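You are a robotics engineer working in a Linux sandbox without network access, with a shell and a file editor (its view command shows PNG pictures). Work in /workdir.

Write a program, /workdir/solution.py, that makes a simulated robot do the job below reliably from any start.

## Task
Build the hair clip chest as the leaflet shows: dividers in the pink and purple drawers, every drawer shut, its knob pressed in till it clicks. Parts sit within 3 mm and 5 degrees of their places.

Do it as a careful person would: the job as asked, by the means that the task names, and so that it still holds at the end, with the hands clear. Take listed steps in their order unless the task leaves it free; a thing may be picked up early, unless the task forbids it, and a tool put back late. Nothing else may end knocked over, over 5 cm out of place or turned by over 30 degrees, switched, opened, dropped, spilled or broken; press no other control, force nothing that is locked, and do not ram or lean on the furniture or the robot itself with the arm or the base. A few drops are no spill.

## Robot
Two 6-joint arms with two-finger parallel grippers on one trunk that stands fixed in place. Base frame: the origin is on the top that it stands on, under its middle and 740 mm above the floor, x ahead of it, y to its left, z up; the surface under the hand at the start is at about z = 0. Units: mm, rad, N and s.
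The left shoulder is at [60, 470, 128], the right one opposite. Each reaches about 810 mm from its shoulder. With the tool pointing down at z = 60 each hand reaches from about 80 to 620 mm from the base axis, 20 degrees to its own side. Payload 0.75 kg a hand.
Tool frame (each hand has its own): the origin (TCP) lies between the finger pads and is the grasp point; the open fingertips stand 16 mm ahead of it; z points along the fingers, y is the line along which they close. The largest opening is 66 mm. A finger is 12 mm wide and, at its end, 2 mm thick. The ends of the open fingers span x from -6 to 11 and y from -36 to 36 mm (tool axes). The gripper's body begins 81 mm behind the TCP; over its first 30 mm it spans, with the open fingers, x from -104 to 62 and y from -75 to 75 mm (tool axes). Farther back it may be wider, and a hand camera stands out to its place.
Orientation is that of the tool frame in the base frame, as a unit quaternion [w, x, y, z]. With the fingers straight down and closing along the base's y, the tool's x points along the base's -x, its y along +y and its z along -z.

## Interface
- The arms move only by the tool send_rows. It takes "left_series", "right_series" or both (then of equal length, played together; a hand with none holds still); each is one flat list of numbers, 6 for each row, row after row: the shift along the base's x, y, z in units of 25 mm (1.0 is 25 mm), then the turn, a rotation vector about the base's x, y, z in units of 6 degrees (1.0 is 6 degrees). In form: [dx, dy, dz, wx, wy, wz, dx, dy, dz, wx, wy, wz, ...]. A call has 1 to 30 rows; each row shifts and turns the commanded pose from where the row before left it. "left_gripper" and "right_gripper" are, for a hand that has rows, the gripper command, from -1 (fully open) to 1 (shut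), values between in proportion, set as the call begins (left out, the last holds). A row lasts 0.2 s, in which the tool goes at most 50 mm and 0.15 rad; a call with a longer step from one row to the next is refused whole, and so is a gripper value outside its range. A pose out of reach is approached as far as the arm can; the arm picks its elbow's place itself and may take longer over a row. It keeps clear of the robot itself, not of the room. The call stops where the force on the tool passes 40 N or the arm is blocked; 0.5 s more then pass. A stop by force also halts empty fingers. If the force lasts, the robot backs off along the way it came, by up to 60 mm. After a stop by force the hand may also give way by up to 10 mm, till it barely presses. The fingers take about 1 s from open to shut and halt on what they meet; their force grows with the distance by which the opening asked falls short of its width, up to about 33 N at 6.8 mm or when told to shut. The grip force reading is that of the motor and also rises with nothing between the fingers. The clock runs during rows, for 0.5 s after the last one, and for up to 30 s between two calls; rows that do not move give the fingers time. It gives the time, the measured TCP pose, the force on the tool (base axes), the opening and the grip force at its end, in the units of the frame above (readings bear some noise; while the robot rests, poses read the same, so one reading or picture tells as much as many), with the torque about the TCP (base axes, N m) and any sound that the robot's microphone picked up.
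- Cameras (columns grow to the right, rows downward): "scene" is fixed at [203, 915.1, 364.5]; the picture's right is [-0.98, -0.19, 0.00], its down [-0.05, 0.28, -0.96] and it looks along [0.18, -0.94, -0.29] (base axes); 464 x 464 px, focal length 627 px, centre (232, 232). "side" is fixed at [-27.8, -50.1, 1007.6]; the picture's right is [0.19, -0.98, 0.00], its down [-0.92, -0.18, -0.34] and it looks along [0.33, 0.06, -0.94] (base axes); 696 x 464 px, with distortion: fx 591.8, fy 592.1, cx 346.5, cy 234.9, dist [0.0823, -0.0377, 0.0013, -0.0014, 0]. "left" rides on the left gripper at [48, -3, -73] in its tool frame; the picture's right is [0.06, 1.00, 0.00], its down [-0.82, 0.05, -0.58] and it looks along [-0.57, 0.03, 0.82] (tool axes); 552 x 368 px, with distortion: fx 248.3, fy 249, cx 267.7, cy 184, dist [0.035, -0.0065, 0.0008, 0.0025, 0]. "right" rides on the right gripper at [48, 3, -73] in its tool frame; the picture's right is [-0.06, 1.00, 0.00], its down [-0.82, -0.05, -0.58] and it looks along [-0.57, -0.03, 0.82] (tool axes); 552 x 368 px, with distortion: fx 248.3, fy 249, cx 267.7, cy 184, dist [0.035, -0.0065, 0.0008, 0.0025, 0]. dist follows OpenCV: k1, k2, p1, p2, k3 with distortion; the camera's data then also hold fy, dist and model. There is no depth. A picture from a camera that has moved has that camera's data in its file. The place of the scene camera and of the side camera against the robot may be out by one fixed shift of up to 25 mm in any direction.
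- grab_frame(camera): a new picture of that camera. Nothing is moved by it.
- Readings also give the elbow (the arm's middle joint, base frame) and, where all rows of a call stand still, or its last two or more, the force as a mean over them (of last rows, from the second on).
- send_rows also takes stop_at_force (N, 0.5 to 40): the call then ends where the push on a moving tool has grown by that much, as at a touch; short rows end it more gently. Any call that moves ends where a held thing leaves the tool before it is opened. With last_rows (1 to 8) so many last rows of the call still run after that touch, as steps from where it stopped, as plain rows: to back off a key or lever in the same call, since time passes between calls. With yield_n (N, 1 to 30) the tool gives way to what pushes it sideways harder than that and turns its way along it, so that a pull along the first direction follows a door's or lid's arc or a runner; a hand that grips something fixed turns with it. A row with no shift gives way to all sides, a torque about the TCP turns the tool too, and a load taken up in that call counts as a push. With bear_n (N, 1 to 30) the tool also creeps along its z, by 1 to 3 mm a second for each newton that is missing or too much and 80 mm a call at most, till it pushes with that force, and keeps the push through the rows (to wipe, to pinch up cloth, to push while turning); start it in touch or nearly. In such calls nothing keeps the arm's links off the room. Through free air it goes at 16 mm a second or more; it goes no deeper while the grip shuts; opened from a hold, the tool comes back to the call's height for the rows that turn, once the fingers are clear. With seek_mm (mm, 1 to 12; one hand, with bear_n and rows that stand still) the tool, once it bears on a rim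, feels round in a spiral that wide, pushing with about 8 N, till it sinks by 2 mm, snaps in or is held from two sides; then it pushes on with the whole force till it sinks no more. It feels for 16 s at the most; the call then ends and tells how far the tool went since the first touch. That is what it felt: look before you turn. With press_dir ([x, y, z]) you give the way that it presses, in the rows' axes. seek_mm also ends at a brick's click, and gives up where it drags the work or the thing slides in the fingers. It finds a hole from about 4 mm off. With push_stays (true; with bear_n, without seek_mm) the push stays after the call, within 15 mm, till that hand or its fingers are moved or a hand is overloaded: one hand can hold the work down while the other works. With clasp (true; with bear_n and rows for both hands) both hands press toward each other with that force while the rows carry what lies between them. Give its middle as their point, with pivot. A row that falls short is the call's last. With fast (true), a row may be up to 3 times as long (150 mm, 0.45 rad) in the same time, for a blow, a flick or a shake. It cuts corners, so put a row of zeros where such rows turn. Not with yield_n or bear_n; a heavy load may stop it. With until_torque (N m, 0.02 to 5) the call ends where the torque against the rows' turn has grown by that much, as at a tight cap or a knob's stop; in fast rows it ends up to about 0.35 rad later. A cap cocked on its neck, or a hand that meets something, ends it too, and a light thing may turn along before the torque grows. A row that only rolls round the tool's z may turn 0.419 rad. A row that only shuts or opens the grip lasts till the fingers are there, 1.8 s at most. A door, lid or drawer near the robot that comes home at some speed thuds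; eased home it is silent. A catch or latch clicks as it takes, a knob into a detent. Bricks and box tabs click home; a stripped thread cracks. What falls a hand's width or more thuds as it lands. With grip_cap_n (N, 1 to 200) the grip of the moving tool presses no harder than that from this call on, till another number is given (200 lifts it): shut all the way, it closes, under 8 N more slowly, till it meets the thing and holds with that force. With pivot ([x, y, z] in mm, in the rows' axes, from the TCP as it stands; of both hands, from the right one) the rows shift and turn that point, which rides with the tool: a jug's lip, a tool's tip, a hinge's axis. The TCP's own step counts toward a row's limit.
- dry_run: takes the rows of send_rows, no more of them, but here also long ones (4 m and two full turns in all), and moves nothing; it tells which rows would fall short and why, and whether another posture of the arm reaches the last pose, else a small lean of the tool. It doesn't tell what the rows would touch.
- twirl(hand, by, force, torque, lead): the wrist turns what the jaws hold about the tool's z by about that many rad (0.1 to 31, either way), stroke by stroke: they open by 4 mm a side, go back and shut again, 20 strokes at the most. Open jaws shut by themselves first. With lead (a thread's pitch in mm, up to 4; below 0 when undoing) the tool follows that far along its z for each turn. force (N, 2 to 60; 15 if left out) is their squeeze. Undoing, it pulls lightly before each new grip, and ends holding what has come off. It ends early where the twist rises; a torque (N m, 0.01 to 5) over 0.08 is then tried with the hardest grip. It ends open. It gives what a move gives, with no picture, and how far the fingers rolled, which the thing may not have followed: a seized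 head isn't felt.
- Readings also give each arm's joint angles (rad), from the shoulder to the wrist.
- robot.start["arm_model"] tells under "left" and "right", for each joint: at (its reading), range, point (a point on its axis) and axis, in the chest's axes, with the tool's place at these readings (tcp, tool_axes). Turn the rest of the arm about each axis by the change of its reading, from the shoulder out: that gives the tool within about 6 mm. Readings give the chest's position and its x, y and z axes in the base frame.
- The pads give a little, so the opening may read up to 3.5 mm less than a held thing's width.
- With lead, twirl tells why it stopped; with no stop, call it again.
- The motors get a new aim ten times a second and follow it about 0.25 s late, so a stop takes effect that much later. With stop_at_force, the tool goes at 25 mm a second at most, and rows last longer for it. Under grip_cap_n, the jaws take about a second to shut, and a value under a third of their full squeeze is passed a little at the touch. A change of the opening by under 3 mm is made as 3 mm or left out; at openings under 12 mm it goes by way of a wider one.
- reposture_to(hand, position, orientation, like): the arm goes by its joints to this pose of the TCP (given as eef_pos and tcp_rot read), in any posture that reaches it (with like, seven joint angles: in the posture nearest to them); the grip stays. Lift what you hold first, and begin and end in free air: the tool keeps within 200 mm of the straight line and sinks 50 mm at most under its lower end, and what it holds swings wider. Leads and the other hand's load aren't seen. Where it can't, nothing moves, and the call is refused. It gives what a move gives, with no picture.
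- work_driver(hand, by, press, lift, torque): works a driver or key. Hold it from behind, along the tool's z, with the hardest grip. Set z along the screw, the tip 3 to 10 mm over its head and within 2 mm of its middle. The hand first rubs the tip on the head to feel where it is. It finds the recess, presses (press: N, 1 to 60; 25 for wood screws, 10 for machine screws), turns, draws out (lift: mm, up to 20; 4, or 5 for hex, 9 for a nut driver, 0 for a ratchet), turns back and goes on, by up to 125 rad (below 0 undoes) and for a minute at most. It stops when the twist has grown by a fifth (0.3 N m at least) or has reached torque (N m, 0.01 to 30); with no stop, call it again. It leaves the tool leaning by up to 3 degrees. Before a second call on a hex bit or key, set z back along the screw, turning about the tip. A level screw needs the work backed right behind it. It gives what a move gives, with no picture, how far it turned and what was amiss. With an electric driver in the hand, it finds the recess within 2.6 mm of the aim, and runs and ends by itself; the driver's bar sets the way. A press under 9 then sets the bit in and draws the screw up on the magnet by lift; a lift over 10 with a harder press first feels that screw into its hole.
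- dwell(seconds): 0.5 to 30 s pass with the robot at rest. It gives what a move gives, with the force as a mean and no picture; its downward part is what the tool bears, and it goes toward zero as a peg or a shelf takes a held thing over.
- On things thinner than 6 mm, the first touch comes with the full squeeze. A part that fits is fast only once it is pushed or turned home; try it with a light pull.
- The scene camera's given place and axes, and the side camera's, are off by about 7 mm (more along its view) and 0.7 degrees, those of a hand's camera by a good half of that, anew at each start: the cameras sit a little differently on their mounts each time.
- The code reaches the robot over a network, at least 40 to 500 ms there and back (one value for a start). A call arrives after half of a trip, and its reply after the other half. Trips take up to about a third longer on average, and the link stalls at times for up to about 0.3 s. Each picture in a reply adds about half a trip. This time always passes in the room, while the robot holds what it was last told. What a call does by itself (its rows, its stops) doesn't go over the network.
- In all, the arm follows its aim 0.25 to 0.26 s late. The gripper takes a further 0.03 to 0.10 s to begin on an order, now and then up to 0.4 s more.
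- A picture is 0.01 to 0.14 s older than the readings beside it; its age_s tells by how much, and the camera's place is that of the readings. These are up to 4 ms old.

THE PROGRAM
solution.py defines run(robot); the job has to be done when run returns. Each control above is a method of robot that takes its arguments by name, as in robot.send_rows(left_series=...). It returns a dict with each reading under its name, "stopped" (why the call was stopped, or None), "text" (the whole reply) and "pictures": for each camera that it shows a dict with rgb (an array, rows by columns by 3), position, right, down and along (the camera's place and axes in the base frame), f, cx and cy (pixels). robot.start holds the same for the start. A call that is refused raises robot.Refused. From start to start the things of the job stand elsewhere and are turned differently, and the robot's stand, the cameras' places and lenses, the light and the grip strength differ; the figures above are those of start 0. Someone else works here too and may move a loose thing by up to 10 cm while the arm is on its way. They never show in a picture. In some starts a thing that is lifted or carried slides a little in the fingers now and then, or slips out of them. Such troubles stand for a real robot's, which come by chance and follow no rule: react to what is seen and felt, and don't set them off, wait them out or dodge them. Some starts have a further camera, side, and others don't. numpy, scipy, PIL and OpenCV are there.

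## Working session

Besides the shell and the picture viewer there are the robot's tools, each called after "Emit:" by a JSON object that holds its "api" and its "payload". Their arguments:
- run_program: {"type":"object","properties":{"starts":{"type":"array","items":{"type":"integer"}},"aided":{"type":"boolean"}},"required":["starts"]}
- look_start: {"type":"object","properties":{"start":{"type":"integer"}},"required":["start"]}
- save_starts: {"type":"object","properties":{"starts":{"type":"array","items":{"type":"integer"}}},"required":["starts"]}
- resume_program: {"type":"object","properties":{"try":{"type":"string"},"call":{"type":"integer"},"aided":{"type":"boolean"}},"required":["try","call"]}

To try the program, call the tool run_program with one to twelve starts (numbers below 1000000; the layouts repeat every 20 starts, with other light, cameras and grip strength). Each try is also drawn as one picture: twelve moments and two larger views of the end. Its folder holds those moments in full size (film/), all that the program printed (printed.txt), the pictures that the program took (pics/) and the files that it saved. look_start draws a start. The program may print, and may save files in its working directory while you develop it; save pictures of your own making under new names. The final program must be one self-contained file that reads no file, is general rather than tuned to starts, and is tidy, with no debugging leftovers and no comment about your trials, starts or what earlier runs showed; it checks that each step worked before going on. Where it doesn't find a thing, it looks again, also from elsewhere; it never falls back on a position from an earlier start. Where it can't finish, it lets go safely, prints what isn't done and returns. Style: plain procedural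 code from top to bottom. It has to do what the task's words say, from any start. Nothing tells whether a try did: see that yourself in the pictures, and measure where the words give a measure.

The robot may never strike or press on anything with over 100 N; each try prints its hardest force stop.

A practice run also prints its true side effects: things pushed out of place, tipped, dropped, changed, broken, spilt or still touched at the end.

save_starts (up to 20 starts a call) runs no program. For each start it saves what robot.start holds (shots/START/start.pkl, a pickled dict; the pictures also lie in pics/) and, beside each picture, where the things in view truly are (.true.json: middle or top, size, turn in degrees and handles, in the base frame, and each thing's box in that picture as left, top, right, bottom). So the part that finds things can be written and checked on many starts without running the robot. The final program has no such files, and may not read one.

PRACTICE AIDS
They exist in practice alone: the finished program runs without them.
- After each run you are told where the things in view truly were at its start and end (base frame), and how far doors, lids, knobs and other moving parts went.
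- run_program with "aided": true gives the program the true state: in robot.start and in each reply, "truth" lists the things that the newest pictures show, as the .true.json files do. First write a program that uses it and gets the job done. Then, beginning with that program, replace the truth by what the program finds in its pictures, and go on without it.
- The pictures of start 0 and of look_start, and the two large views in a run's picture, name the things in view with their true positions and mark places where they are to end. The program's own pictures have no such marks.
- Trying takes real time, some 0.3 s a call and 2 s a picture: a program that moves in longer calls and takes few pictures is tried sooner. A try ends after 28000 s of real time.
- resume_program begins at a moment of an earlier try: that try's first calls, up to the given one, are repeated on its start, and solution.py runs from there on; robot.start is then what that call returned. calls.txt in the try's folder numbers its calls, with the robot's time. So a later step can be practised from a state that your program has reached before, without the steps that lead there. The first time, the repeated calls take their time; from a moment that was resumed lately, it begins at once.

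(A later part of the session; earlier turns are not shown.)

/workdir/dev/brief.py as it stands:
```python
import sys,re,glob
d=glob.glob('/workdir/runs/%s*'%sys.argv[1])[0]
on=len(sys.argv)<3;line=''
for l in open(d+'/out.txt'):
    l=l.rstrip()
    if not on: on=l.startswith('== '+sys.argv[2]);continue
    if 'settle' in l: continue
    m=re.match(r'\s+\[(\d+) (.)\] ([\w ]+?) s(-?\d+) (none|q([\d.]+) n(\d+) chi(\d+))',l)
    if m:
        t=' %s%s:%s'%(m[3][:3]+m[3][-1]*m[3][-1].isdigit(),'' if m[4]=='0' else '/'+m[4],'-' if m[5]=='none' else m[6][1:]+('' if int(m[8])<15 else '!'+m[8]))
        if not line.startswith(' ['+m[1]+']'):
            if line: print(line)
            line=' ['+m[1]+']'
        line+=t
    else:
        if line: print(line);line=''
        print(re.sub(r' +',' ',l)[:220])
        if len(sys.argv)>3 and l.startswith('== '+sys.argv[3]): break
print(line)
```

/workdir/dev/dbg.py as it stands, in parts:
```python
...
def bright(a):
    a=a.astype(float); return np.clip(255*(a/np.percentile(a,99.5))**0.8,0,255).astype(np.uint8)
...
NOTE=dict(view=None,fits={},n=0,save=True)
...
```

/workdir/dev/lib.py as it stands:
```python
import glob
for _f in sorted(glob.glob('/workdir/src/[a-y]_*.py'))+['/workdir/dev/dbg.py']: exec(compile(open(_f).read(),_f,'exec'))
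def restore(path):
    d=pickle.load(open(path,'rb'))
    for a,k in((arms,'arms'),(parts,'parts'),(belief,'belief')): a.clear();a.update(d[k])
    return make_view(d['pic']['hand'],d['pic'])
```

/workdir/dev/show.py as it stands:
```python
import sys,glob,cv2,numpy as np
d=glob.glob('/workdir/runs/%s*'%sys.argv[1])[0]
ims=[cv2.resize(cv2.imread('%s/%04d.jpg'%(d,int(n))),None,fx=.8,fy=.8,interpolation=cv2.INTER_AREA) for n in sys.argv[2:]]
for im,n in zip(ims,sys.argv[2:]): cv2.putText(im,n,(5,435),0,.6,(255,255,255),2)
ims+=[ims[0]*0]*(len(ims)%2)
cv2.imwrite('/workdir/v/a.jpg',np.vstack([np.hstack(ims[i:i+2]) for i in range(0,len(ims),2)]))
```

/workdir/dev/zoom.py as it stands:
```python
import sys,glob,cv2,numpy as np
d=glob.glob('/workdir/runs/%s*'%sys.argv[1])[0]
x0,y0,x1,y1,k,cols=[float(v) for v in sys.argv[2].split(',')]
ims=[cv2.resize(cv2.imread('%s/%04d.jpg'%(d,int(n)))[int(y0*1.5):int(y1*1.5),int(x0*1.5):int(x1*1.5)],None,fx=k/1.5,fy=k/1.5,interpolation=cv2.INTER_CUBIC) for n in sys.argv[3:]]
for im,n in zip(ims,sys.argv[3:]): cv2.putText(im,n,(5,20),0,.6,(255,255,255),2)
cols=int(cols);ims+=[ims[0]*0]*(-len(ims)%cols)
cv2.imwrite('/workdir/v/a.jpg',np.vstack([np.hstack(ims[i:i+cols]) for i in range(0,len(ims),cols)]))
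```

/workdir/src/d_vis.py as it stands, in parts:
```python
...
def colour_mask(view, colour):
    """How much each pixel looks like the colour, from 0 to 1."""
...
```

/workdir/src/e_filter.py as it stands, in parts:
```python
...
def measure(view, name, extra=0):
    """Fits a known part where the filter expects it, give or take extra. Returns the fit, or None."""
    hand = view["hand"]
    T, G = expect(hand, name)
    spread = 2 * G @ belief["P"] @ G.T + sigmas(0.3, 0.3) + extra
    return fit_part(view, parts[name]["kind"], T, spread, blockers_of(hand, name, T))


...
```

Emit:
{"api": "run_program", "payload": {"starts": [0,9]}}

```text
start 0: the program ran to its end; ended at 283 s after 160 calls; force stops 0; side effects: none; picture: runs/027_start0/film.png
truly, at the start (base frame, mm): clip chest base middle [416.0, 26.0, 32.0], turned 11.0 degrees; chest tier middle [307.0, 385.0, 27.0], turned -90.0 degrees; chest tier middle [439.0, 385.0, 27.0], turned -90.0 degrees; chest top middle [454.0, 228.0, 22.0], turned -90.0 degrees; purple chest drawer middle [428.0, -230.0, 21.0], turned -90.0 degrees; white drawer divider middle [366.0, 283.0, 19.0], turned 0.0 degrees; purple chest drawer middle [308.0, -144.0, 21.0], turned -90.0 degrees; white drawer divider middle [366.0, 248.0, 19.0], turned 0.0 degrees; green chest drawer middle [308.0, -316.0, 21.0], turned -90.0 degrees; green chest drawer middle [428.0, -144.0, 21.0], turned -90.0 degrees; pink chest drawer middle [308.0, -230.0, 21.0], turned -90.0 degrees; white drawer divider middle [366.0, 213.0, 19.0], turned 0.0 degrees; pink chest drawer middle [428.0, -316.0, 21.0], turned -90.0 degrees; white drawer divider middle [366.0, 178.0, 19.0], turned 0.0 degrees; drawer knob middle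 [275.0, 270.0, 16.0], turned 90.0 degrees; drawer knob middle [275.0, 230.0, 16.0], turned 90.0 degrees
truly, at the end (base frame, mm): clip chest base middle [416.0, 26.0, 32.0], turned 11.0 degrees; chest tier middle [307.0, 385.0, 27.0], turned -90.0 degrees; chest tier middle [439.0, 385.0, 27.0], turned -90.0 degrees; chest top middle [454.0, 228.0, 22.0], turned -90.0 degrees; purple chest drawer middle [428.0, -230.0, 21.0], turned -90.0 degrees; white drawer divider middle [366.0, 283.0, 19.0], turned 0.0 degrees; purple chest drawer middle [308.0, -144.0, 21.0], turned -90.0 degrees; white drawer divider middle [366.0, 248.0, 19.0], turned 0.0 degrees; green chest drawer middle [308.0, -316.0, 21.0], turned -90.0 degrees; green chest drawer middle [428.0, -144.0, 21.0], turned -90.0 degrees; pink chest drawer middle [308.0, -230.0, 21.0], turned -90.0 degrees; white drawer divider middle [366.0, 213.0, 19.0], turned 0.0 degrees; pink chest drawer middle [428.0, -316.0, 21.0], turned -90.0 degrees; white drawer divider middle [366.0, 178.0, 19.0], turned 0.0 degrees; drawer knob middle [275.0, 270.0, 16.0], turned 90.0 degrees; drawer knob middle [275.0, 230.0, 16.0], turned 90.0 degrees
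Trouble: no loose base part is to be seen
Trouble: no loose base part is to be seen
Trouble: no loose base part is to be seen
Trouble: no loose base part is to be seen
Trouble: no loose base part is to be seen
Not done: purple drawers, their dividers, first tier, green drawers, second tier, pink drawers, their dividers, top, knobs

start 9: the program ran to its end; ended at 1071 s after 546 calls; force stops 0; side effects: none; picture: runs/027_start9/film.png
truly, at the start (base frame, mm): clip chest base middle [368.0, 22.0, 32.0], turned 36.0 degrees; chest tier middle [305.0, 405.0, 27.0], turned -1.0 degrees; chest tier middle [439.0, 385.0, 27.0], turned -90.0 degrees; chest top middle [454.0, 228.0, 22.0], turned -90.0 degrees; purple chest drawer middle [422.0, -247.0, 21.0], turned -85.0 degrees; white drawer divider middle [366.0, 283.0, 19.0], turned 0.0 degrees; purple chest drawer middle [295.0, -171.0, 21.0], turned -85.0 degrees; white drawer divider middle [366.0, 248.0, 19.0], turned 0.0 degrees; green chest drawer middle [309.0, -343.0, 21.0], turned -85.0 degrees; green chest drawer middle [414.0, -161.0, 21.0], turned -85.0 degrees; pink chest drawer middle [302.0, -257.0, 21.0], turned -85.0 degrees; white drawer divider middle [366.0, 213.0, 19.0], turned 0.0 degrees; pink chest drawer middle [429.0, -332.0, 21.0], turned -85.0 degrees; white drawer divider middle [366.0, 178.0, 19.0], turned 0.0 degrees; drawer knob middle [321.0, 314.0, 12.0], turned 32.0 degrees; drawer knob middle [289.0, 320.0, 12.0], turned 68.0 degrees
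truly, at the end (base frame, mm): clip chest base middle [285.0, -3.0, 32.0], turned -89.0 degrees; chest tier middle [285.0, -4.0, 119.0], turned -89.0 degrees; chest tier middle [285.0, -4.0, 80.0], turned -89.0 degrees; chest top middle [285.0, -4.0, 153.0], turned 91.0 degrees; purple chest drawer middle [281.0, -36.0, 39.0], turned -89.0 degrees; white drawer divider middle [285.0, -36.0, 118.0], turned -89.0 degrees; purple chest drawer middle [282.0, 28.0, 39.0], turned -89.0 degrees; white drawer divider middle [284.0, 26.0, 118.0], turned -89.0 degrees; green chest drawer middle [283.0, -35.0, 78.0], turned -89.0 degrees; green chest drawer middle [283.0, 28.0, 78.0], turned -89.0 degrees; pink chest drawer middle [281.0, 27.0, 117.0], turned -89.0 degrees; white drawer divider middle [284.0, -36.0, 40.0], turned 91.0 degrees; pink chest drawer middle [282.0, -36.0, 117.0], turned -89.0 degrees; white drawer divider middle [285.0, 28.0, 40.0], turned -89.0 degrees; drawer knob middle [321.0, 315.0, 12.0], turned 120.0 degrees; drawer knob middle [287.0, 321.0, 12.0], turned 157.0 degrees
Trouble: knob 1 is not where it was
Trouble: knob 4 is not where it was
Trouble: knob 1 is not where it was
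Trouble: knob 2 is not where it was
Trouble: knob 1 is not where it was
Not done: knobs
```

```bash
cd /workdir && python3 dev/brief.py 027_start0 | head -50; python3 dev/brief.py 027_start9 | cut -c1-200 | head -230
```

```text
 [6] tie1/-1:.94 tie2/-1:.84 top/-1:.72!237 kno1/-1:.93 kno2/-1:.95 kno3/-1:.96 kno4/-1:.97 kno5/-1:.82 kno6/-1:.84
 [8] tie1:.94 top/-1:.96 div1/-1:.91 div2/-1:.90 div3/-1:.90 div4/-1:.87
 [10] pur1/-1:.85 bas/-1:.87
 [13] pur1:.85 gre1/-1:.75 gre2/-1:.78 pin1/-1:.83
 [15] pur1:.81 gre1:.84 gre2:.70 pin1:.85 pur2/-1:.77 pin2/-1:.66
 [17] pur1:.82 gre1:.79 pin1:.81 pin2:.61!30
 moved pink 2 1
== 0 survey None at call 17 t=43 cpu=11
 [22] bas/-1:.88
 [26] bas/-1:.90
 [30] bas/-1:.89
 [34] bas/-1:.88
 [38] bas/-1:.89
 [42] bas/-1:.90
TROUBLE no loose base part is to be seen
 [50] bas/-1:.88
 [54] bas/-1:.86
 [58] bas/-1:.89
 [62] bas/-1:.88
 [66] bas/-1:.87
 [70] bas/-1:.88
TROUBLE no loose base part is to be seen
 [78] bas/-1:.88
 [82] bas/-1:.88
 [86] bas/-1:.89
 [90] bas/-1:.88
 [94] bas/-1:.88
 [98] bas/-1:.89
TROUBLE no loose base part is to be seen
 [107] bas/-1:.88
 [111] bas/-1:.88
 [115] bas/-1:.87
 [119] bas/-1:.88
 [123] bas/-1:.84
 [127] bas/-1:.89
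TROUBLE no loose base part is to be seen
 [135] bas/-1:.88
 [139] bas/-1:.87
 [143] bas/-1:.88
 [147] bas/-1:.89
 [151] bas/-1:.89
 [155] bas/-1:.89
TROUBLE no loose base part is to be seen
== 2 clear_hands None at call 160 t=283 cpu=60

 [6] tie1/-1:.91 tie2/-1:.88 top/-1:.82!222 top/-1:.71!1201 top/-1:.76!293 top/-1:.66!230 div1/-1:.89 div2/-1:.76 kno1/-1:.97 kno2/-1:.98 kno3/-1:.85 kno4/-1:.85
 [8] tie1:.92 top/-1:.97 div3/-1:.95 div4/-1:.98
 [10] pur1/-1:.83 bas/-1:.85
 [13] bas:.88 pin1/-1:.98 kno5/-1:.62
 [15] pur1:.98 pin1:.85 pur2/-1:.84 gre1/-1:.95 gre2/-1:.92
 [17] pur1:.94 gre1:.99 pin1:.92 pin2/-1:.92
== 0 survey None at call 17 t=45 cpu=13
 [20] bas/-1:.86
 [22] bas:.88
 [25] bas:.85
 pick miss base [0.12 0.13 0.34 0.02 0.21 0.01]
 base [ 0.02 -2.93 -1.12] -126.45369574844183 left
 [40] bas:.86
== 1 place_base None at call 40 t=94 cpu=15
 [44] pur1/-1:.98 pur2/-1:.80
 [46] pur1:.93
 [48] pur1:.88
 pick miss purple 1 [-0.15 -0.28 -0.65 0.09 -0. -0.02]
 [56] pur1:.82 bas:.87
 [58] bas:.82 pur1:.81
 before [ 0.1 -2.51 1.95] [-0.11 0.16 -0.32]
 pressed [0.44 5.06 2.09]
 slid [-0.54 1.01 1.17] [ 0.23 0.25 -0.11]
== 2 put_drawer purple 1 at call 66 t=146 cpu=17
 [67] bas:.83 pur1:.83
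 home [-0.2 1.2 -2.14 -0.01 0.01 -0. ]
 [73] bas:.70 pur1:.87
 end [-0.41 0.56 -0.54] [ 0.12 -0.03 0.02]
== 3 shut_drawer None at call 73 t=162 cpu=17
 [75] pur2/-1:.98
 [77] pur2:.92
 [79] pur2:.88
 pick miss purple 2 [ 0.32 0.29 0.4 0.45 0.42 -0.21]
 [85] pur2:.83 bas:.70
 [87] bas:.80 pur2:.83
 before [ 0.01 -3. -0.28] [-0.06 0.09 0.04]
 pressed [-0.62 6.53 -0.69]
 slid [-0.11 0.23 0.36] [ 0.08 0.1 -0.12]
== 4 put_drawer purple 2 at call 95 t=202 cpu=19
 [96] bas:.83 pur2:.81
 home [ 0.9 0.83 -0.34 -0.01 0. -0. ]
 [102] bas:.63 pur2:.87
 end [-0.5 0.76 -0.45] [0.2 0.01 0.11]
== 5 shut_drawer None at call 102 t=218 cpu=19
 [105] div1/-1:.91 div2/-1:.86 div3/-1:.92 div4/-1:.96
 [107] div4:.93
 [110] div4:.93
 pick miss divider 4 [-0.31 0.17 0.28 -0.12 -0.01 0.07]
 [115] bas:.85 pur1:.82 div4:.94
 [117] bas:.81 pur1:.83 div4:.94
 before [ 0.09 -0.08 2.07] [0.1 0.06 0.13]
 pressed [ 2.17 0.71 -1.6 ]
 [122] bas:.87 pur1:.81 div4:.94
 before [ 0.29 -0.22 2.99] [ 0.13 0.04 -0.14]
 pressed [-0.25 -0.59 -1.32]
 [130] bas:.86 pur1:.83 div4:.93
 before [0.8 0.34 2.72] [ 0.29 -0.1 -0.02]
 pressed [ 0.62 0.7 -5.77]
 [137] pur1:.80 div4:.93
 before [-0.05 0.34 2.5 ] [-0.09 0.49 0.06]
 pressed [-0.43 0.05 -5.68]
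 in [ 0.12 0.14 14.09]
== 6 put_divider divider 4 at call 142 t=290 cpu=22
 [144] bas:.84 pur1:.84!22
 moved purple 1 0
 [144] div4:.89
 end True [-0.37 1.2 -2.41] [-0.81 -0.54 0.02]
== 7 seat_divider None at call 144 t=292 cpu=22
 [147] div1/-1:.90 div2/-1:.93 div3/-1:.95
 [149] div3:.95
 [152] div3:.92
 pick miss divider 3 [-0.28 -0.58 0.49 0.38 0.22 0.1 ]
 [158] bas:.83 pur2:.77 div3:.90
 [160] bas:.77 pur2:.78 div3:.91
 before [0.14 0.25 2.69] [-0.18 0.02 -0.23]
 pressed [-0.69 -1.07 -4.54]
 [165] pur2:.88!23
 moved purple 2 0
 [165] div3:.92
 before [ 0. -0.38 2.46] [ 0.3 0.17 -0.19]
 pressed [ 0.81 -0.91 0.59]
 [171] pur2:.73!27
 moved purple 2 0
 [171] div3:.90
 before [-0.8 -0.35 1.88] [-0.08 0.1 0.09]
 pressed [-0.84 -0.98 -6.02]
 in [-0.61 -1.5 15.09]
== 8 put_divider divider 3 at call 179 t=354 cpu=25
 [181] bas:.85 pur2:.91!81
 moved purple 2 1
 [181] div3:.88!19
 end True [ 0.51 2.46 -3.69] [-1.21 0.14 0.38]
== 9 seat_divider None at call 181 t=356 cpu=25
 [184] tie1/-1:.84
 [186] tie1:.86
 [189] tie1:.84
 pick miss tier 1 [ 0.04 0.01 0.34 -0.11 0.29 -0.2 ]
 [196] tie1:.80 bas:.93
 [198] tie1:.80
 before [0.15 0.13 3.35] [-0.12 0.02 -0. ]
 pressed [-0.38 0.92 -5.78]
 home [-0.33 1.12 -0.18] [ 0.27 -0.4 0.1 ]
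== 10 put_on tier 1 at call 208 t=404 cpu=27
 [211] tie1:.90
 end [-0.18 0.18 -0.08] [-0.14 -0.02 -0.15]
== 11 check_on None at call 211 t=408 cpu=27
 [214] gre2/-1:.98
 [216] gre2:.91
 [218] gre2:.91
 pick miss green 2 [ 0.49 0.51 -0.36 0.1 0.11 0.1 ]
 [224] gre2:.84 tie1:.91
 [226] tie1:.89 gre2:.84
 before [ 0.22 -2.47 0.2 ] [ 0.05 0.11 -0.19]
 pressed [0.2 5.25 1.09]
 slid [-0.28 -0.18 0.37] [ 0.02 -0.02 0.2 ]
== 12 put_drawer green 2 at call 234 t=452 cpu=29
 [235] tie1:.86 gre2:.81
 home [-0.13 0.83 -1.25 -0.01 0. -0. ]
 [241] tie1:.75 gre2:.89
 end [ 0.04 0.58 -0.53] [ 0.17 -0.04 -0.04]
== 13 shut_drawer None at call 241 t=468 cpu=29
 [243] gre1/-1:.97
 [245] gre1:.93
 [247] gre1:.90
 pick miss green 1 [-0.39 0.14 -0.19 -0.12 0.01 -0.11]
 [256] gre1:.82 tie1:.78
 [258] tie1:.84 gre1:.83
 before [ 0.16 -3.24 0.49] [-0.02 -0.17 -0.06]
 pressed [ 0.13 6.52 -0.02]
 slid [-0.14 -0.47 1.16] [0.08 0.21 0.07]
== 14 put_drawer green 1 at call 266 t=514 cpu=31
 [267] tie1:.84 gre1:.82
 home [ 0.33 0.55 -0.71 -0.01 0.01 -0. ]
 [273] tie1:.66 gre1:.89
 end [-0.54 0.53 -0.38] [ 0.25 -0.07 0.16]
== 15 shut_drawer None at call 273 t=530 cpu=32
 [276] tie2/-1:.92 kno6/-1:.69
 [278] tie2/-1:.91
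 [280] tie2:.88
 [283] tie2:.85
 pick miss tier 2 [-0.53 0.5 0.61 -0.33 -0.08 0.2 ]
 [293] tie2:.83 tie1:- tie1/3:- tie1/9:-
 [295] tie2:.83
 before [0.18 0.53 4.76] [-0.22 0.19 0.1 ]
 pressed [-0.14 0.55 -6.69]
 home [-0.5 0.73 -0.69] [ 0.17 -0.19 -0.06]
== 16 put_on tier 2 at call 305 t=588 cpu=35
 [308] tie2:.87
 end [-0.07 0.05 -0.06] [-0.09 0.11 0.09]
== 17 check_on None at call 308 t=592 cpu=35
 [311] pin1/-1:.98 pin2/-1:.85
 [313] pin1:.93
 [315] pin1:.90
 pick miss pink 1 [-0.73 0.31 -0.43 0.14 0.08 -0.02]
 [320] pin1:.84 tie2:.89
 [322] tie2:.85 pin1:.83
 before [ 0.21 -2.98 0.16] [ 0.03 0.13 -0.02]
 pressed [0.66 4.53 0.83]
 slid [1.24 0.8 0.29] [-0.04 -0.1 0.09]
== 18 put_drawer pink 1 at call 330 t=634 cpu=37
 [331] tie2:.83 pin1:.83
 home [-0.17 1.71 -1.77 -0.01 0. -0. ]
 [337] tie2:.76 pin1:.90
 end [ 0.18 0.69 -0.54] [ 0.19 -0.01 -0.02]
== 19 shut_drawer None at call 337 t=651 cpu=37
 [339] pin2/-1:.98
 [341] pin2:.89
 [343] pin2:.89
 pick miss pink 2 [-0.47 -0.31 0.28 -0.1 -0.06 -0.07]
 [349] pin2:.84 tie2:.85
 [351] tie2:.77 pin2:.84
 before [ 0.36 -2.42 -0.03] [-0.12 -0.19 0.24]
 pressed [-0.1 4.32 0.27]
 slid [ 0.3 -0.58 0.14] [-0.12 0.04 0.03]
== 20 put_drawer pink 2 at call 356 t=689 cpu=39
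 [357] tie2:.85 pin2:.84
 home [ 0.47 0.65 -0.22 -0.01 0. -0. ]
 [363] tie2:.74 pin2:.90
 end [-0.16 0.66 -0.58] [ 0.13 -0.03 0.09]
== 21 shut_drawer None at call 363 t=706 cpu=39
 [366] div1/-1:.96 div2/-1:.90
 [368] div1:.95
 [371] div1:.95
 pick miss divider 1 [ 0.38 -0.12 -0.3 0.3 0.31 0.02]
 [379] tie2:.86 pin1:.87 div1:.91
 [381] tie2:.82 pin1:.86 div1:.91
 before [-0.62 -0.11 2.08] [-0.16 0.43 -0.02]
 pressed [ 1.01 0.18 -8.85]
 [388] pin1:.79 div1:.90
 before [0.37 0.42 2.33] [ 0.01 -0.03 0.18]
 pressed [-1.84 -1.03 -5.95]
 in [-2.05 -1.27 15.49]
== 22 put_divider divider 1 at call 396 t=762 cpu=41
 [398] tie2:.80!18 pin1:.91!104
 moved pink 1 1
 [398] div1:.90
 end True [-0.47 1.1 -3.52] [-0.83 -0.14 0.04]
== 23 seat_divider None at call 398 t=764 cpu=42
 [401] div2/-1:.97
 [403] div2:.94
 [406] div2:.92
 pick miss divider 2 [-0.09 0.09 -0.24 0.08 -0.2 -0.4 ]
 [413] tie2:.80 pin2:.76 div2:.91
 [415] tie2:.82 pin2:.73 div2:.87
 before [-0.12 -0.44 2.2 ] [-0.01 -0.13 0. ]
 pressed [ 0.37 0.35 -1.08]
 [423] tie2:.82 pin2:.72 div2:.89
 before [ 1.4 -0.19 5.76] [ 0. -0.1 0.05]
 pressed [ 0.04 -0.09 -6.42]
 [430] pin2:.78 div2:.90
 before [ 0.01 -0.19 2.15] [ 0.07 -0.19 -0.03]
 pressed [ 1.11 0.78 -0.41]
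 [435] pin2:.72 div2:.86
 before [0.89 1.63 5.48] [-0.14 -0.38 -0.39]
 pressed [-0.26 0.04 -2.99]
 in [-0.72 -0.29 13.75]
== 24 put_divider divider 2 at call 443 t=841 cpu=45
 [445] tie2:.88 pin2:.88!20 div2:.89
 end True [-1.35 0.43 0.74] [-0.62 -0.35 -0.12]
== 25 seat_divider None at call 445 t=843 cpu=45
 [448] top/-1:.98
 [450] top:.99
 [453] top:.99
 pick miss top [ 0.06 -0.23 0.77 -0.02 -0.17 -0.27]
 [461] top:.97 tie2:- tie2/3:- tie2/9:-
 [463] top:.96
 before [0.45 0.01 2.88] [ 0.06 -0.11 -0.12]
 pressed [ 0.71 1.21 -3.6 ]
 home [ 0.35 1.06 -1.65] [0.34 0.01 0.01]
== 26 put_on top at call 473 t=899 cpu=47
```

View /workdir/runs/027_start9/film.png

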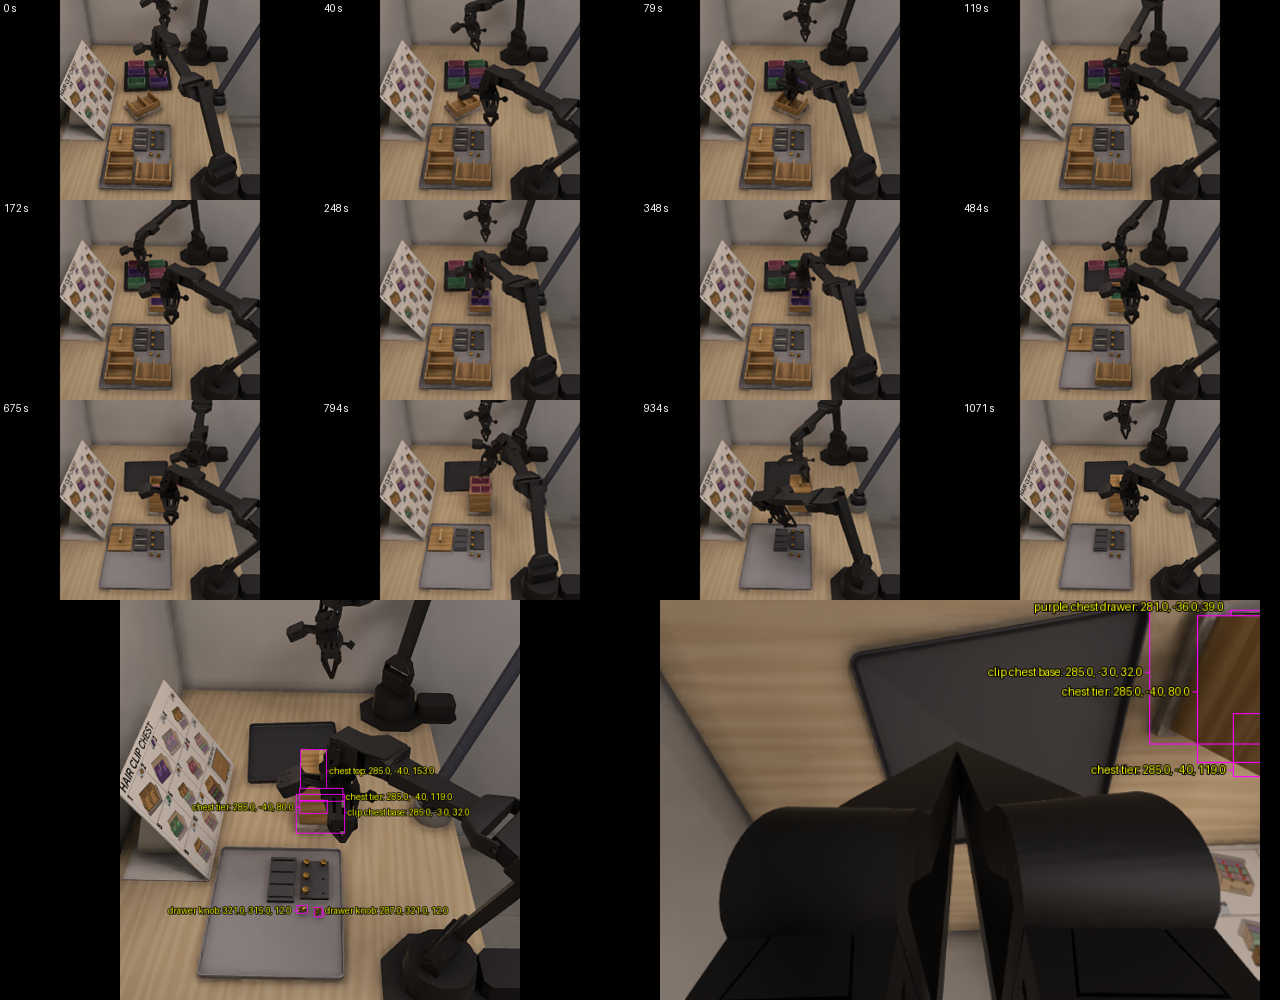

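```bash
cd /workdir && python3 dev/brief.py 027_start9 26 | cut -c1-200 | head -80; ls runs/027_start0/pics | head -20; python3 - <<E
import cv2,glob,numpy as np
fs=sorted(glob.glob('/workdir/runs/027_start0/pics/*.png'))
print(fs[:16])
E
```

```text
 [476] top:.95
 end [ 0.28 0.2 -0.37] [ 0.11 0.1 -0.17]
== 27 check_on None at call 476 t=903 cpu=47
 [479] top:.90
 held [ 8.62 0.02 0.61 -0. 0.01 -0.01] [1.3, 2.7, 19.0]
 [485] kno1/-1:.96 kno2/-1:.89 kno3/-1:.89 kno4/-1:.94 kno5/-1:.64
 [488] kno1:.78
 [491] kno1:.44 kno1/3:.44 kno1/9:.40
TROUBLE knob 1 is not where it was
 [497] kno1/-1:.97 kno2/-1:.91 kno3/-1:.90 kno4/-1:.89
 [500] kno4:.71 kno4/3:.72 kno4/9:.78
 [503] kno4:.30 kno4/3:.36 kno4/9:.40
TROUBLE knob 4 is not where it was
 [509] kno1/-1:.94 kno2/-1:.92 kno3/-1:.89 kno4/-1:.93 kno5/-1:.66
 [512] kno1:.78
 [515] kno1:.36 kno1/3:.38 kno1/9:.39
TROUBLE knob 1 is not where it was
 [521] kno1/-1:.97 kno2/-1:.94 kno3/-1:.91 kno4/-1:.85 kno5/-1:.72
 [524] kno2:.85
 [527] kno2:.55 kno2/3:.46 kno2/9:.47
TROUBLE knob 2 is not where it was
 [533] kno1/-1:.90 kno2/-1:.94 kno3/-1:.91 kno4/-1:.79 kno5/-1:.95
 [536] kno1:.78
 [539] kno1:.44 kno1/3:.36 kno1/9:.37
TROUBLE knob 1 is not where it was
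== 29 clear_hands None at call 546 t=1071 cpu=56

000_left.json
000_left.png
000_right.json
000_right.png
000_scene.json
000_scene.png
000_side.json
000_side.png
008_left.json
008_left.png
011_left.json
011_left.png
014_left.json
014_left.png
018_right.json
018_right.png
021_right.json
021_right.png
023_right.json
023_right.png
['/workdir/runs/027_start0/pics/000_left.png', '/workdir/runs/027_start0/pics/000_right.png', '/workdir/runs/027_start0/pics/000_scene.png', '/workdir/runs/027_start0/pics/000_side.png', '/workdir/runs/027_start0/pics/008_left.png', '/workdir/runs/027_start0/pics/011_left.png', '/workdir/runs/027_start0/pics/014_left.png', '/workdir/runs/027_start0/pics/018_right.png', '/workdir/runs/027_start0/pics/021_right.png', '/workdir/runs/027_start0/pics/023_right.png', '/workdir/runs/027_start0/pics/027_left.png', '/workdir/runs/027_start0/pics/030_left.png', '/workdir/runs/027_start0/pics/032_left.png', '/workdir/runs/027_start0/pics/035_left.png', '/workdir/runs/027_start0/pics/037_left.png', '/workdir/runs/027_start0/pics/040_left.png']
```

```bash
cd /workdir && python3 dev/show.py 027_start9 485 488 491 503 524 527 && python3 -c "
import cv2,numpy as np
a=[cv2.imread('runs/027_start0/pics/%s_left.png'%n) for n in ('027','030')]
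cv2.imwrite('v/b.jpg',np.hstack(a))"
```

```text
(no output)
```

View /workdir/v/a.jpg

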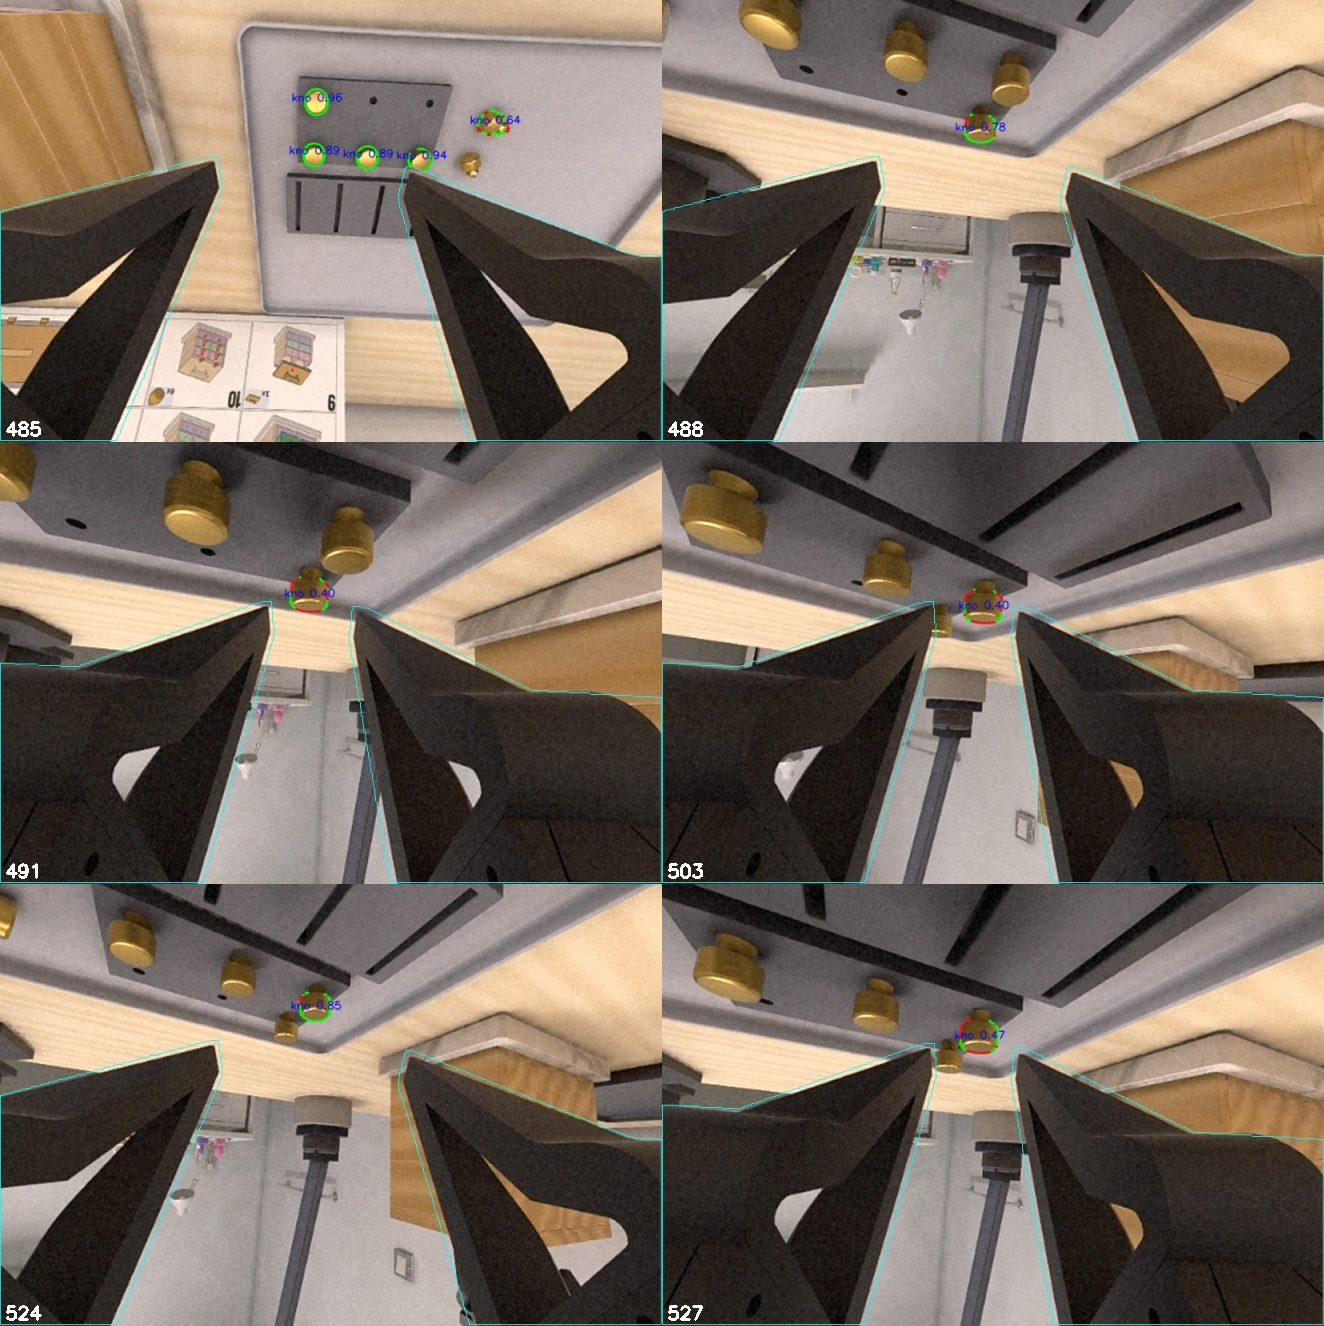

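View /workdir/v/b.jpg

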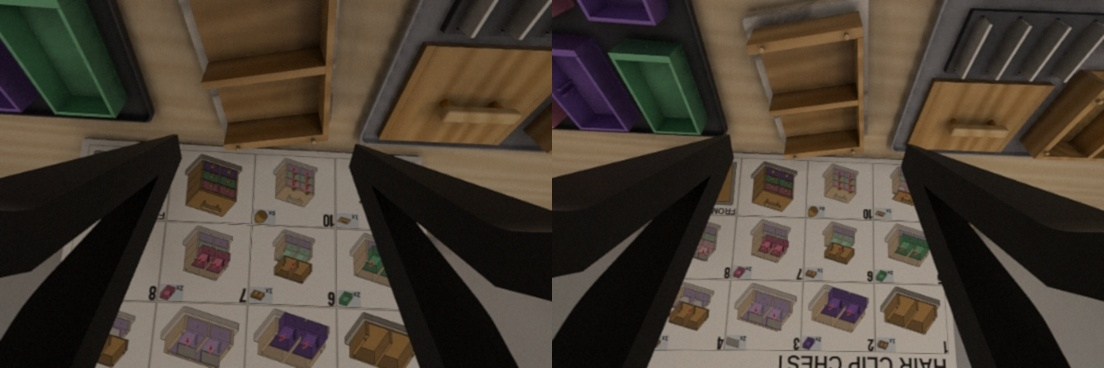

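```bash
cd /workdir && grep -E "\[(485|488|491|497|500|503|521|524|527) " runs/027_start9/out.txt | cut -c1-150; python3 dev/zoom.py 027_start9 225,65,315,155,4.5,3 488 491 500 503 524 527
```

```text
    [485 l] knob 1 s-1 q0.96 n10 chi1 [ 0.23  0.26 -0.2  -0.   -0.01 -0.29]
    [485 l] knob 2 s-1 q0.89 n8 chi2 [ 0.14  0.46 -0.23 -0.    0.   -0.81]
    [485 l] knob 3 s-1 q0.89 n8 chi2 [ 0.25 -0.3  -0.16 -0.    0.    0.6 ]
    [485 l] knob 4 s-1 q0.94 n6 chi1 [ 0.32  0.41 -0.14  0.    0.    0.23]
    [485 l] knob 5 s-1 q0.64 n7 chi1 [ 0.15 -2.26 -5.4  -8.96  0.01  0.01]
    [488 l] knob 1 s0 q0.78 n8 chi1 [-0.16  0.83 -0.23  0.04  0.01 -0.62]
    [491 l] knob 1 s0 q0.44 n6 chi1 [ 0.02  0.1  -0.28  0.02 -0.02 -5.07]
    [491 l] knob 1 s3 q0.44 n6 chi1 [-0.15  0.16 -0.2   0.01 -0.02 -4.79]
    [491 l] knob 1 s9 q0.40 n5 chi1 [-0.33  0.16 -0.16  0.01 -0.01 -5.62]
    [497 l] knob 1 s-1 q0.97 n12 chi0 [ 0.02  0.84 -0.14  0.   -0.   -0.24]
    [497 l] knob 2 s-1 q0.91 n10 chi2 [-0.37  0.54 -0.22 -0.   -0.    0.62]
    [497 l] knob 3 s-1 q0.90 n9 chi3 [ 0.28  0.1  -0.16 -0.01 -0.    0.32]
    [497 l] knob 4 s-1 q0.89 n9 chi3 [-0.43 -0.03 -0.17 -0.01  0.01 -0.27]
    [500 l] knob 4 s0 q0.71 n7 chi1 [ 0.05 -0.04 -0.21  0.    0.    1.44]
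    [500 l] knob 4 s3 q0.72 n7 chi1 [ 0.05  0.02 -0.27 -0.01  0.   16.57]
    [500 l] knob 4 s9 q0.78 n8 chi1 [ 0.8  -0.04 -0.58 -0.    0.01 -0.03]
    [503 l] knob 4 s0 q0.30 n4 chi1 [ 0.04  0.26 -0.01  0.03  0.01 -2.95]
    [503 l] knob 4 s3 q0.36 n4 chi1 [ 0.41  0.19 -0.15  0.02 -0.    0.83]
    [503 l] knob 4 s9 q0.40 n5 chi1 [ 0.52  0.22 -0.17  0.02 -0.01 -4.91]
    [521 l] knob 1 s-1 q0.97 n12 chi0 [ 0.49  0.57 -0.    0.01 -0.    0.13]
    [521 l] knob 2 s-1 q0.94 n10 chi1 [-0.09 -0.32 -0.18 -0.   -0.01 -0.14]
    [521 l] knob 3 s-1 q0.91 n9 chi3 [ 0.72  0.   -0.21 -0.    0.01  0.16]
    [521 l] knob 4 s-1 q0.85 n9 chi2 [-0.45  0.1  -0.2  -0.01  0.   -1.29]
    [521 l] knob 5 s-1 q0.72 n9 chi1 [ -0.1   -2.28  -5.49 -10.48   0.01   0.01]
    [524 l] knob 2 s0 q0.85 n9 chi1 [ 0.02  0.57 -0.06  0.02  0.01 -7.68]
    [527 l] knob 2 s0 q0.55 n7 chi2 [  0.15  -0.17  -0.32   0.01   0.01 -16.65]
    [527 l] knob 2 s3 q0.46 n6 chi2 [ 0.84 -0.24 -0.08  0.02 -0.    2.73]
    [527 l] knob 2 s9 q0.47 n6 chi2 [ 1.17 -0.19 -0.15  0.02 -0.    3.79]
```

View /workdir/v/a.jpg

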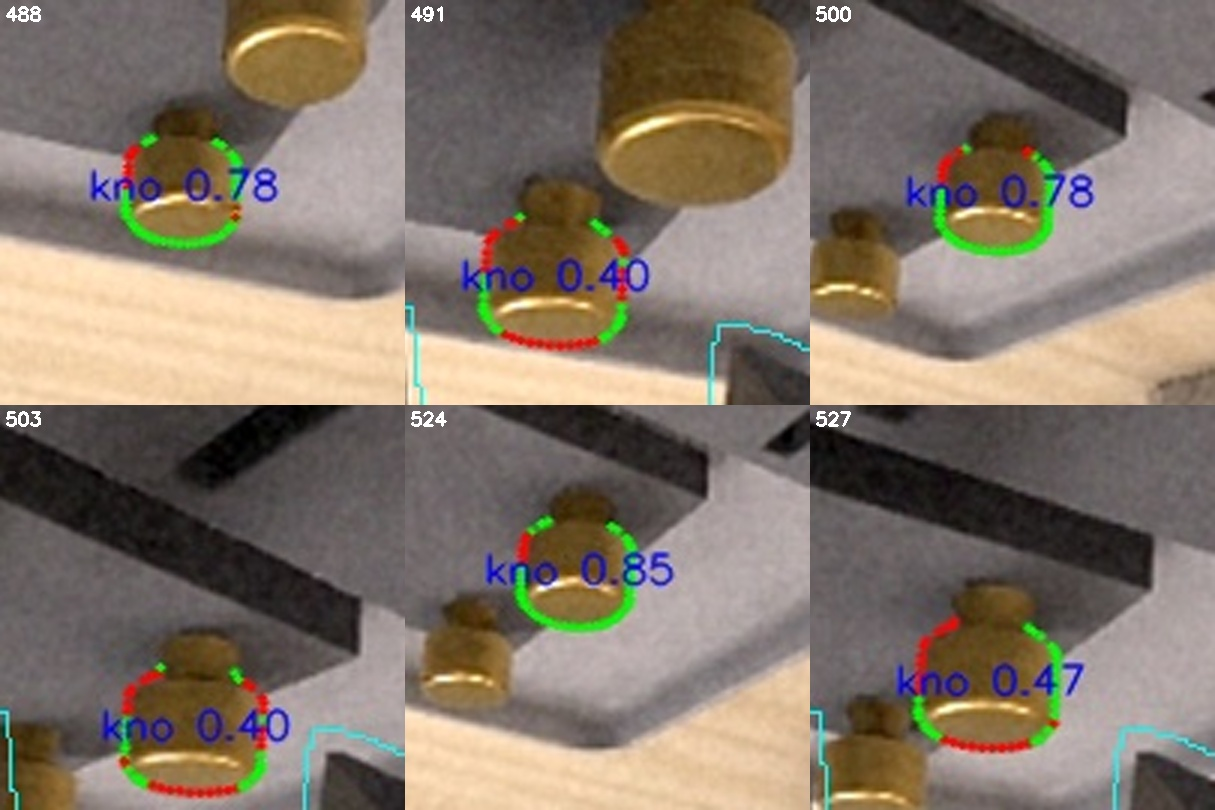

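```bash
cd /workdir && cat > dev/k1.py <<'E'
import sys;sys.path.insert(0,'/workdir/dev')
from lib import *
NOTE['save']=False
rows=[]
for n,name in ((488,'knob 1'),(491,'knob 1'),(503,'knob 4'),(527,'knob 2')):
    v=restore('/workdir/runs/027_start9/%04d.pkl'%n)
    f=measure(v,name)
    c=f['pixels'].mean(0).astype(int);k=8;r=22
    def crop(a): return cv2.resize(a[c[1]-r:c[1]+r,c[0]-r:c[0]+r],None,fx=k,fy=k,interpolation=cv2.INTER_NEAREST)
    u,w=np.moveaxis(v['chroma'],2,0)
    ims=[crop(bright(v['rgb'][:,:,::-1])),crop(cv2.cvtColor((colour_mask(v,'brass')*255).astype(np.uint8),cv2.COLOR_GRAY2BGR)),crop(cv2.applyColorMap(np.clip(u*150+20,0,255).astype(np.uint8),cv2.COLORMAP_JET))]
    for im in ims:
        for p,m in zip(f['pixels'],f['matched']): cv2.circle(im,tuple(((p-c+r+.5)*k).astype(int)),2,(0,255,0) if m>.4 else (0,0,255),-1)
    rows.append(np.vstack(ims));print(n,f['quality'],f['support'],f['pose'][:3,3])
cv2.imwrite('/workdir/v/a.jpg',np.hstack(rows))
E
python3 dev/k1.py
```

```text
488 0.7817287094081914 8.429842911852148 [ -0.93 -62.83 156.76]
491 0.4431444509705995 6.04471188475413 [ -4.21 -43.   125.41]
503 0.3039702934685452 4.088112099763415 [  1.01 -38.11 125.35]
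527 0.5496134005604747 7.501693260064917 [ -0.96 -43.75 125.52]
```

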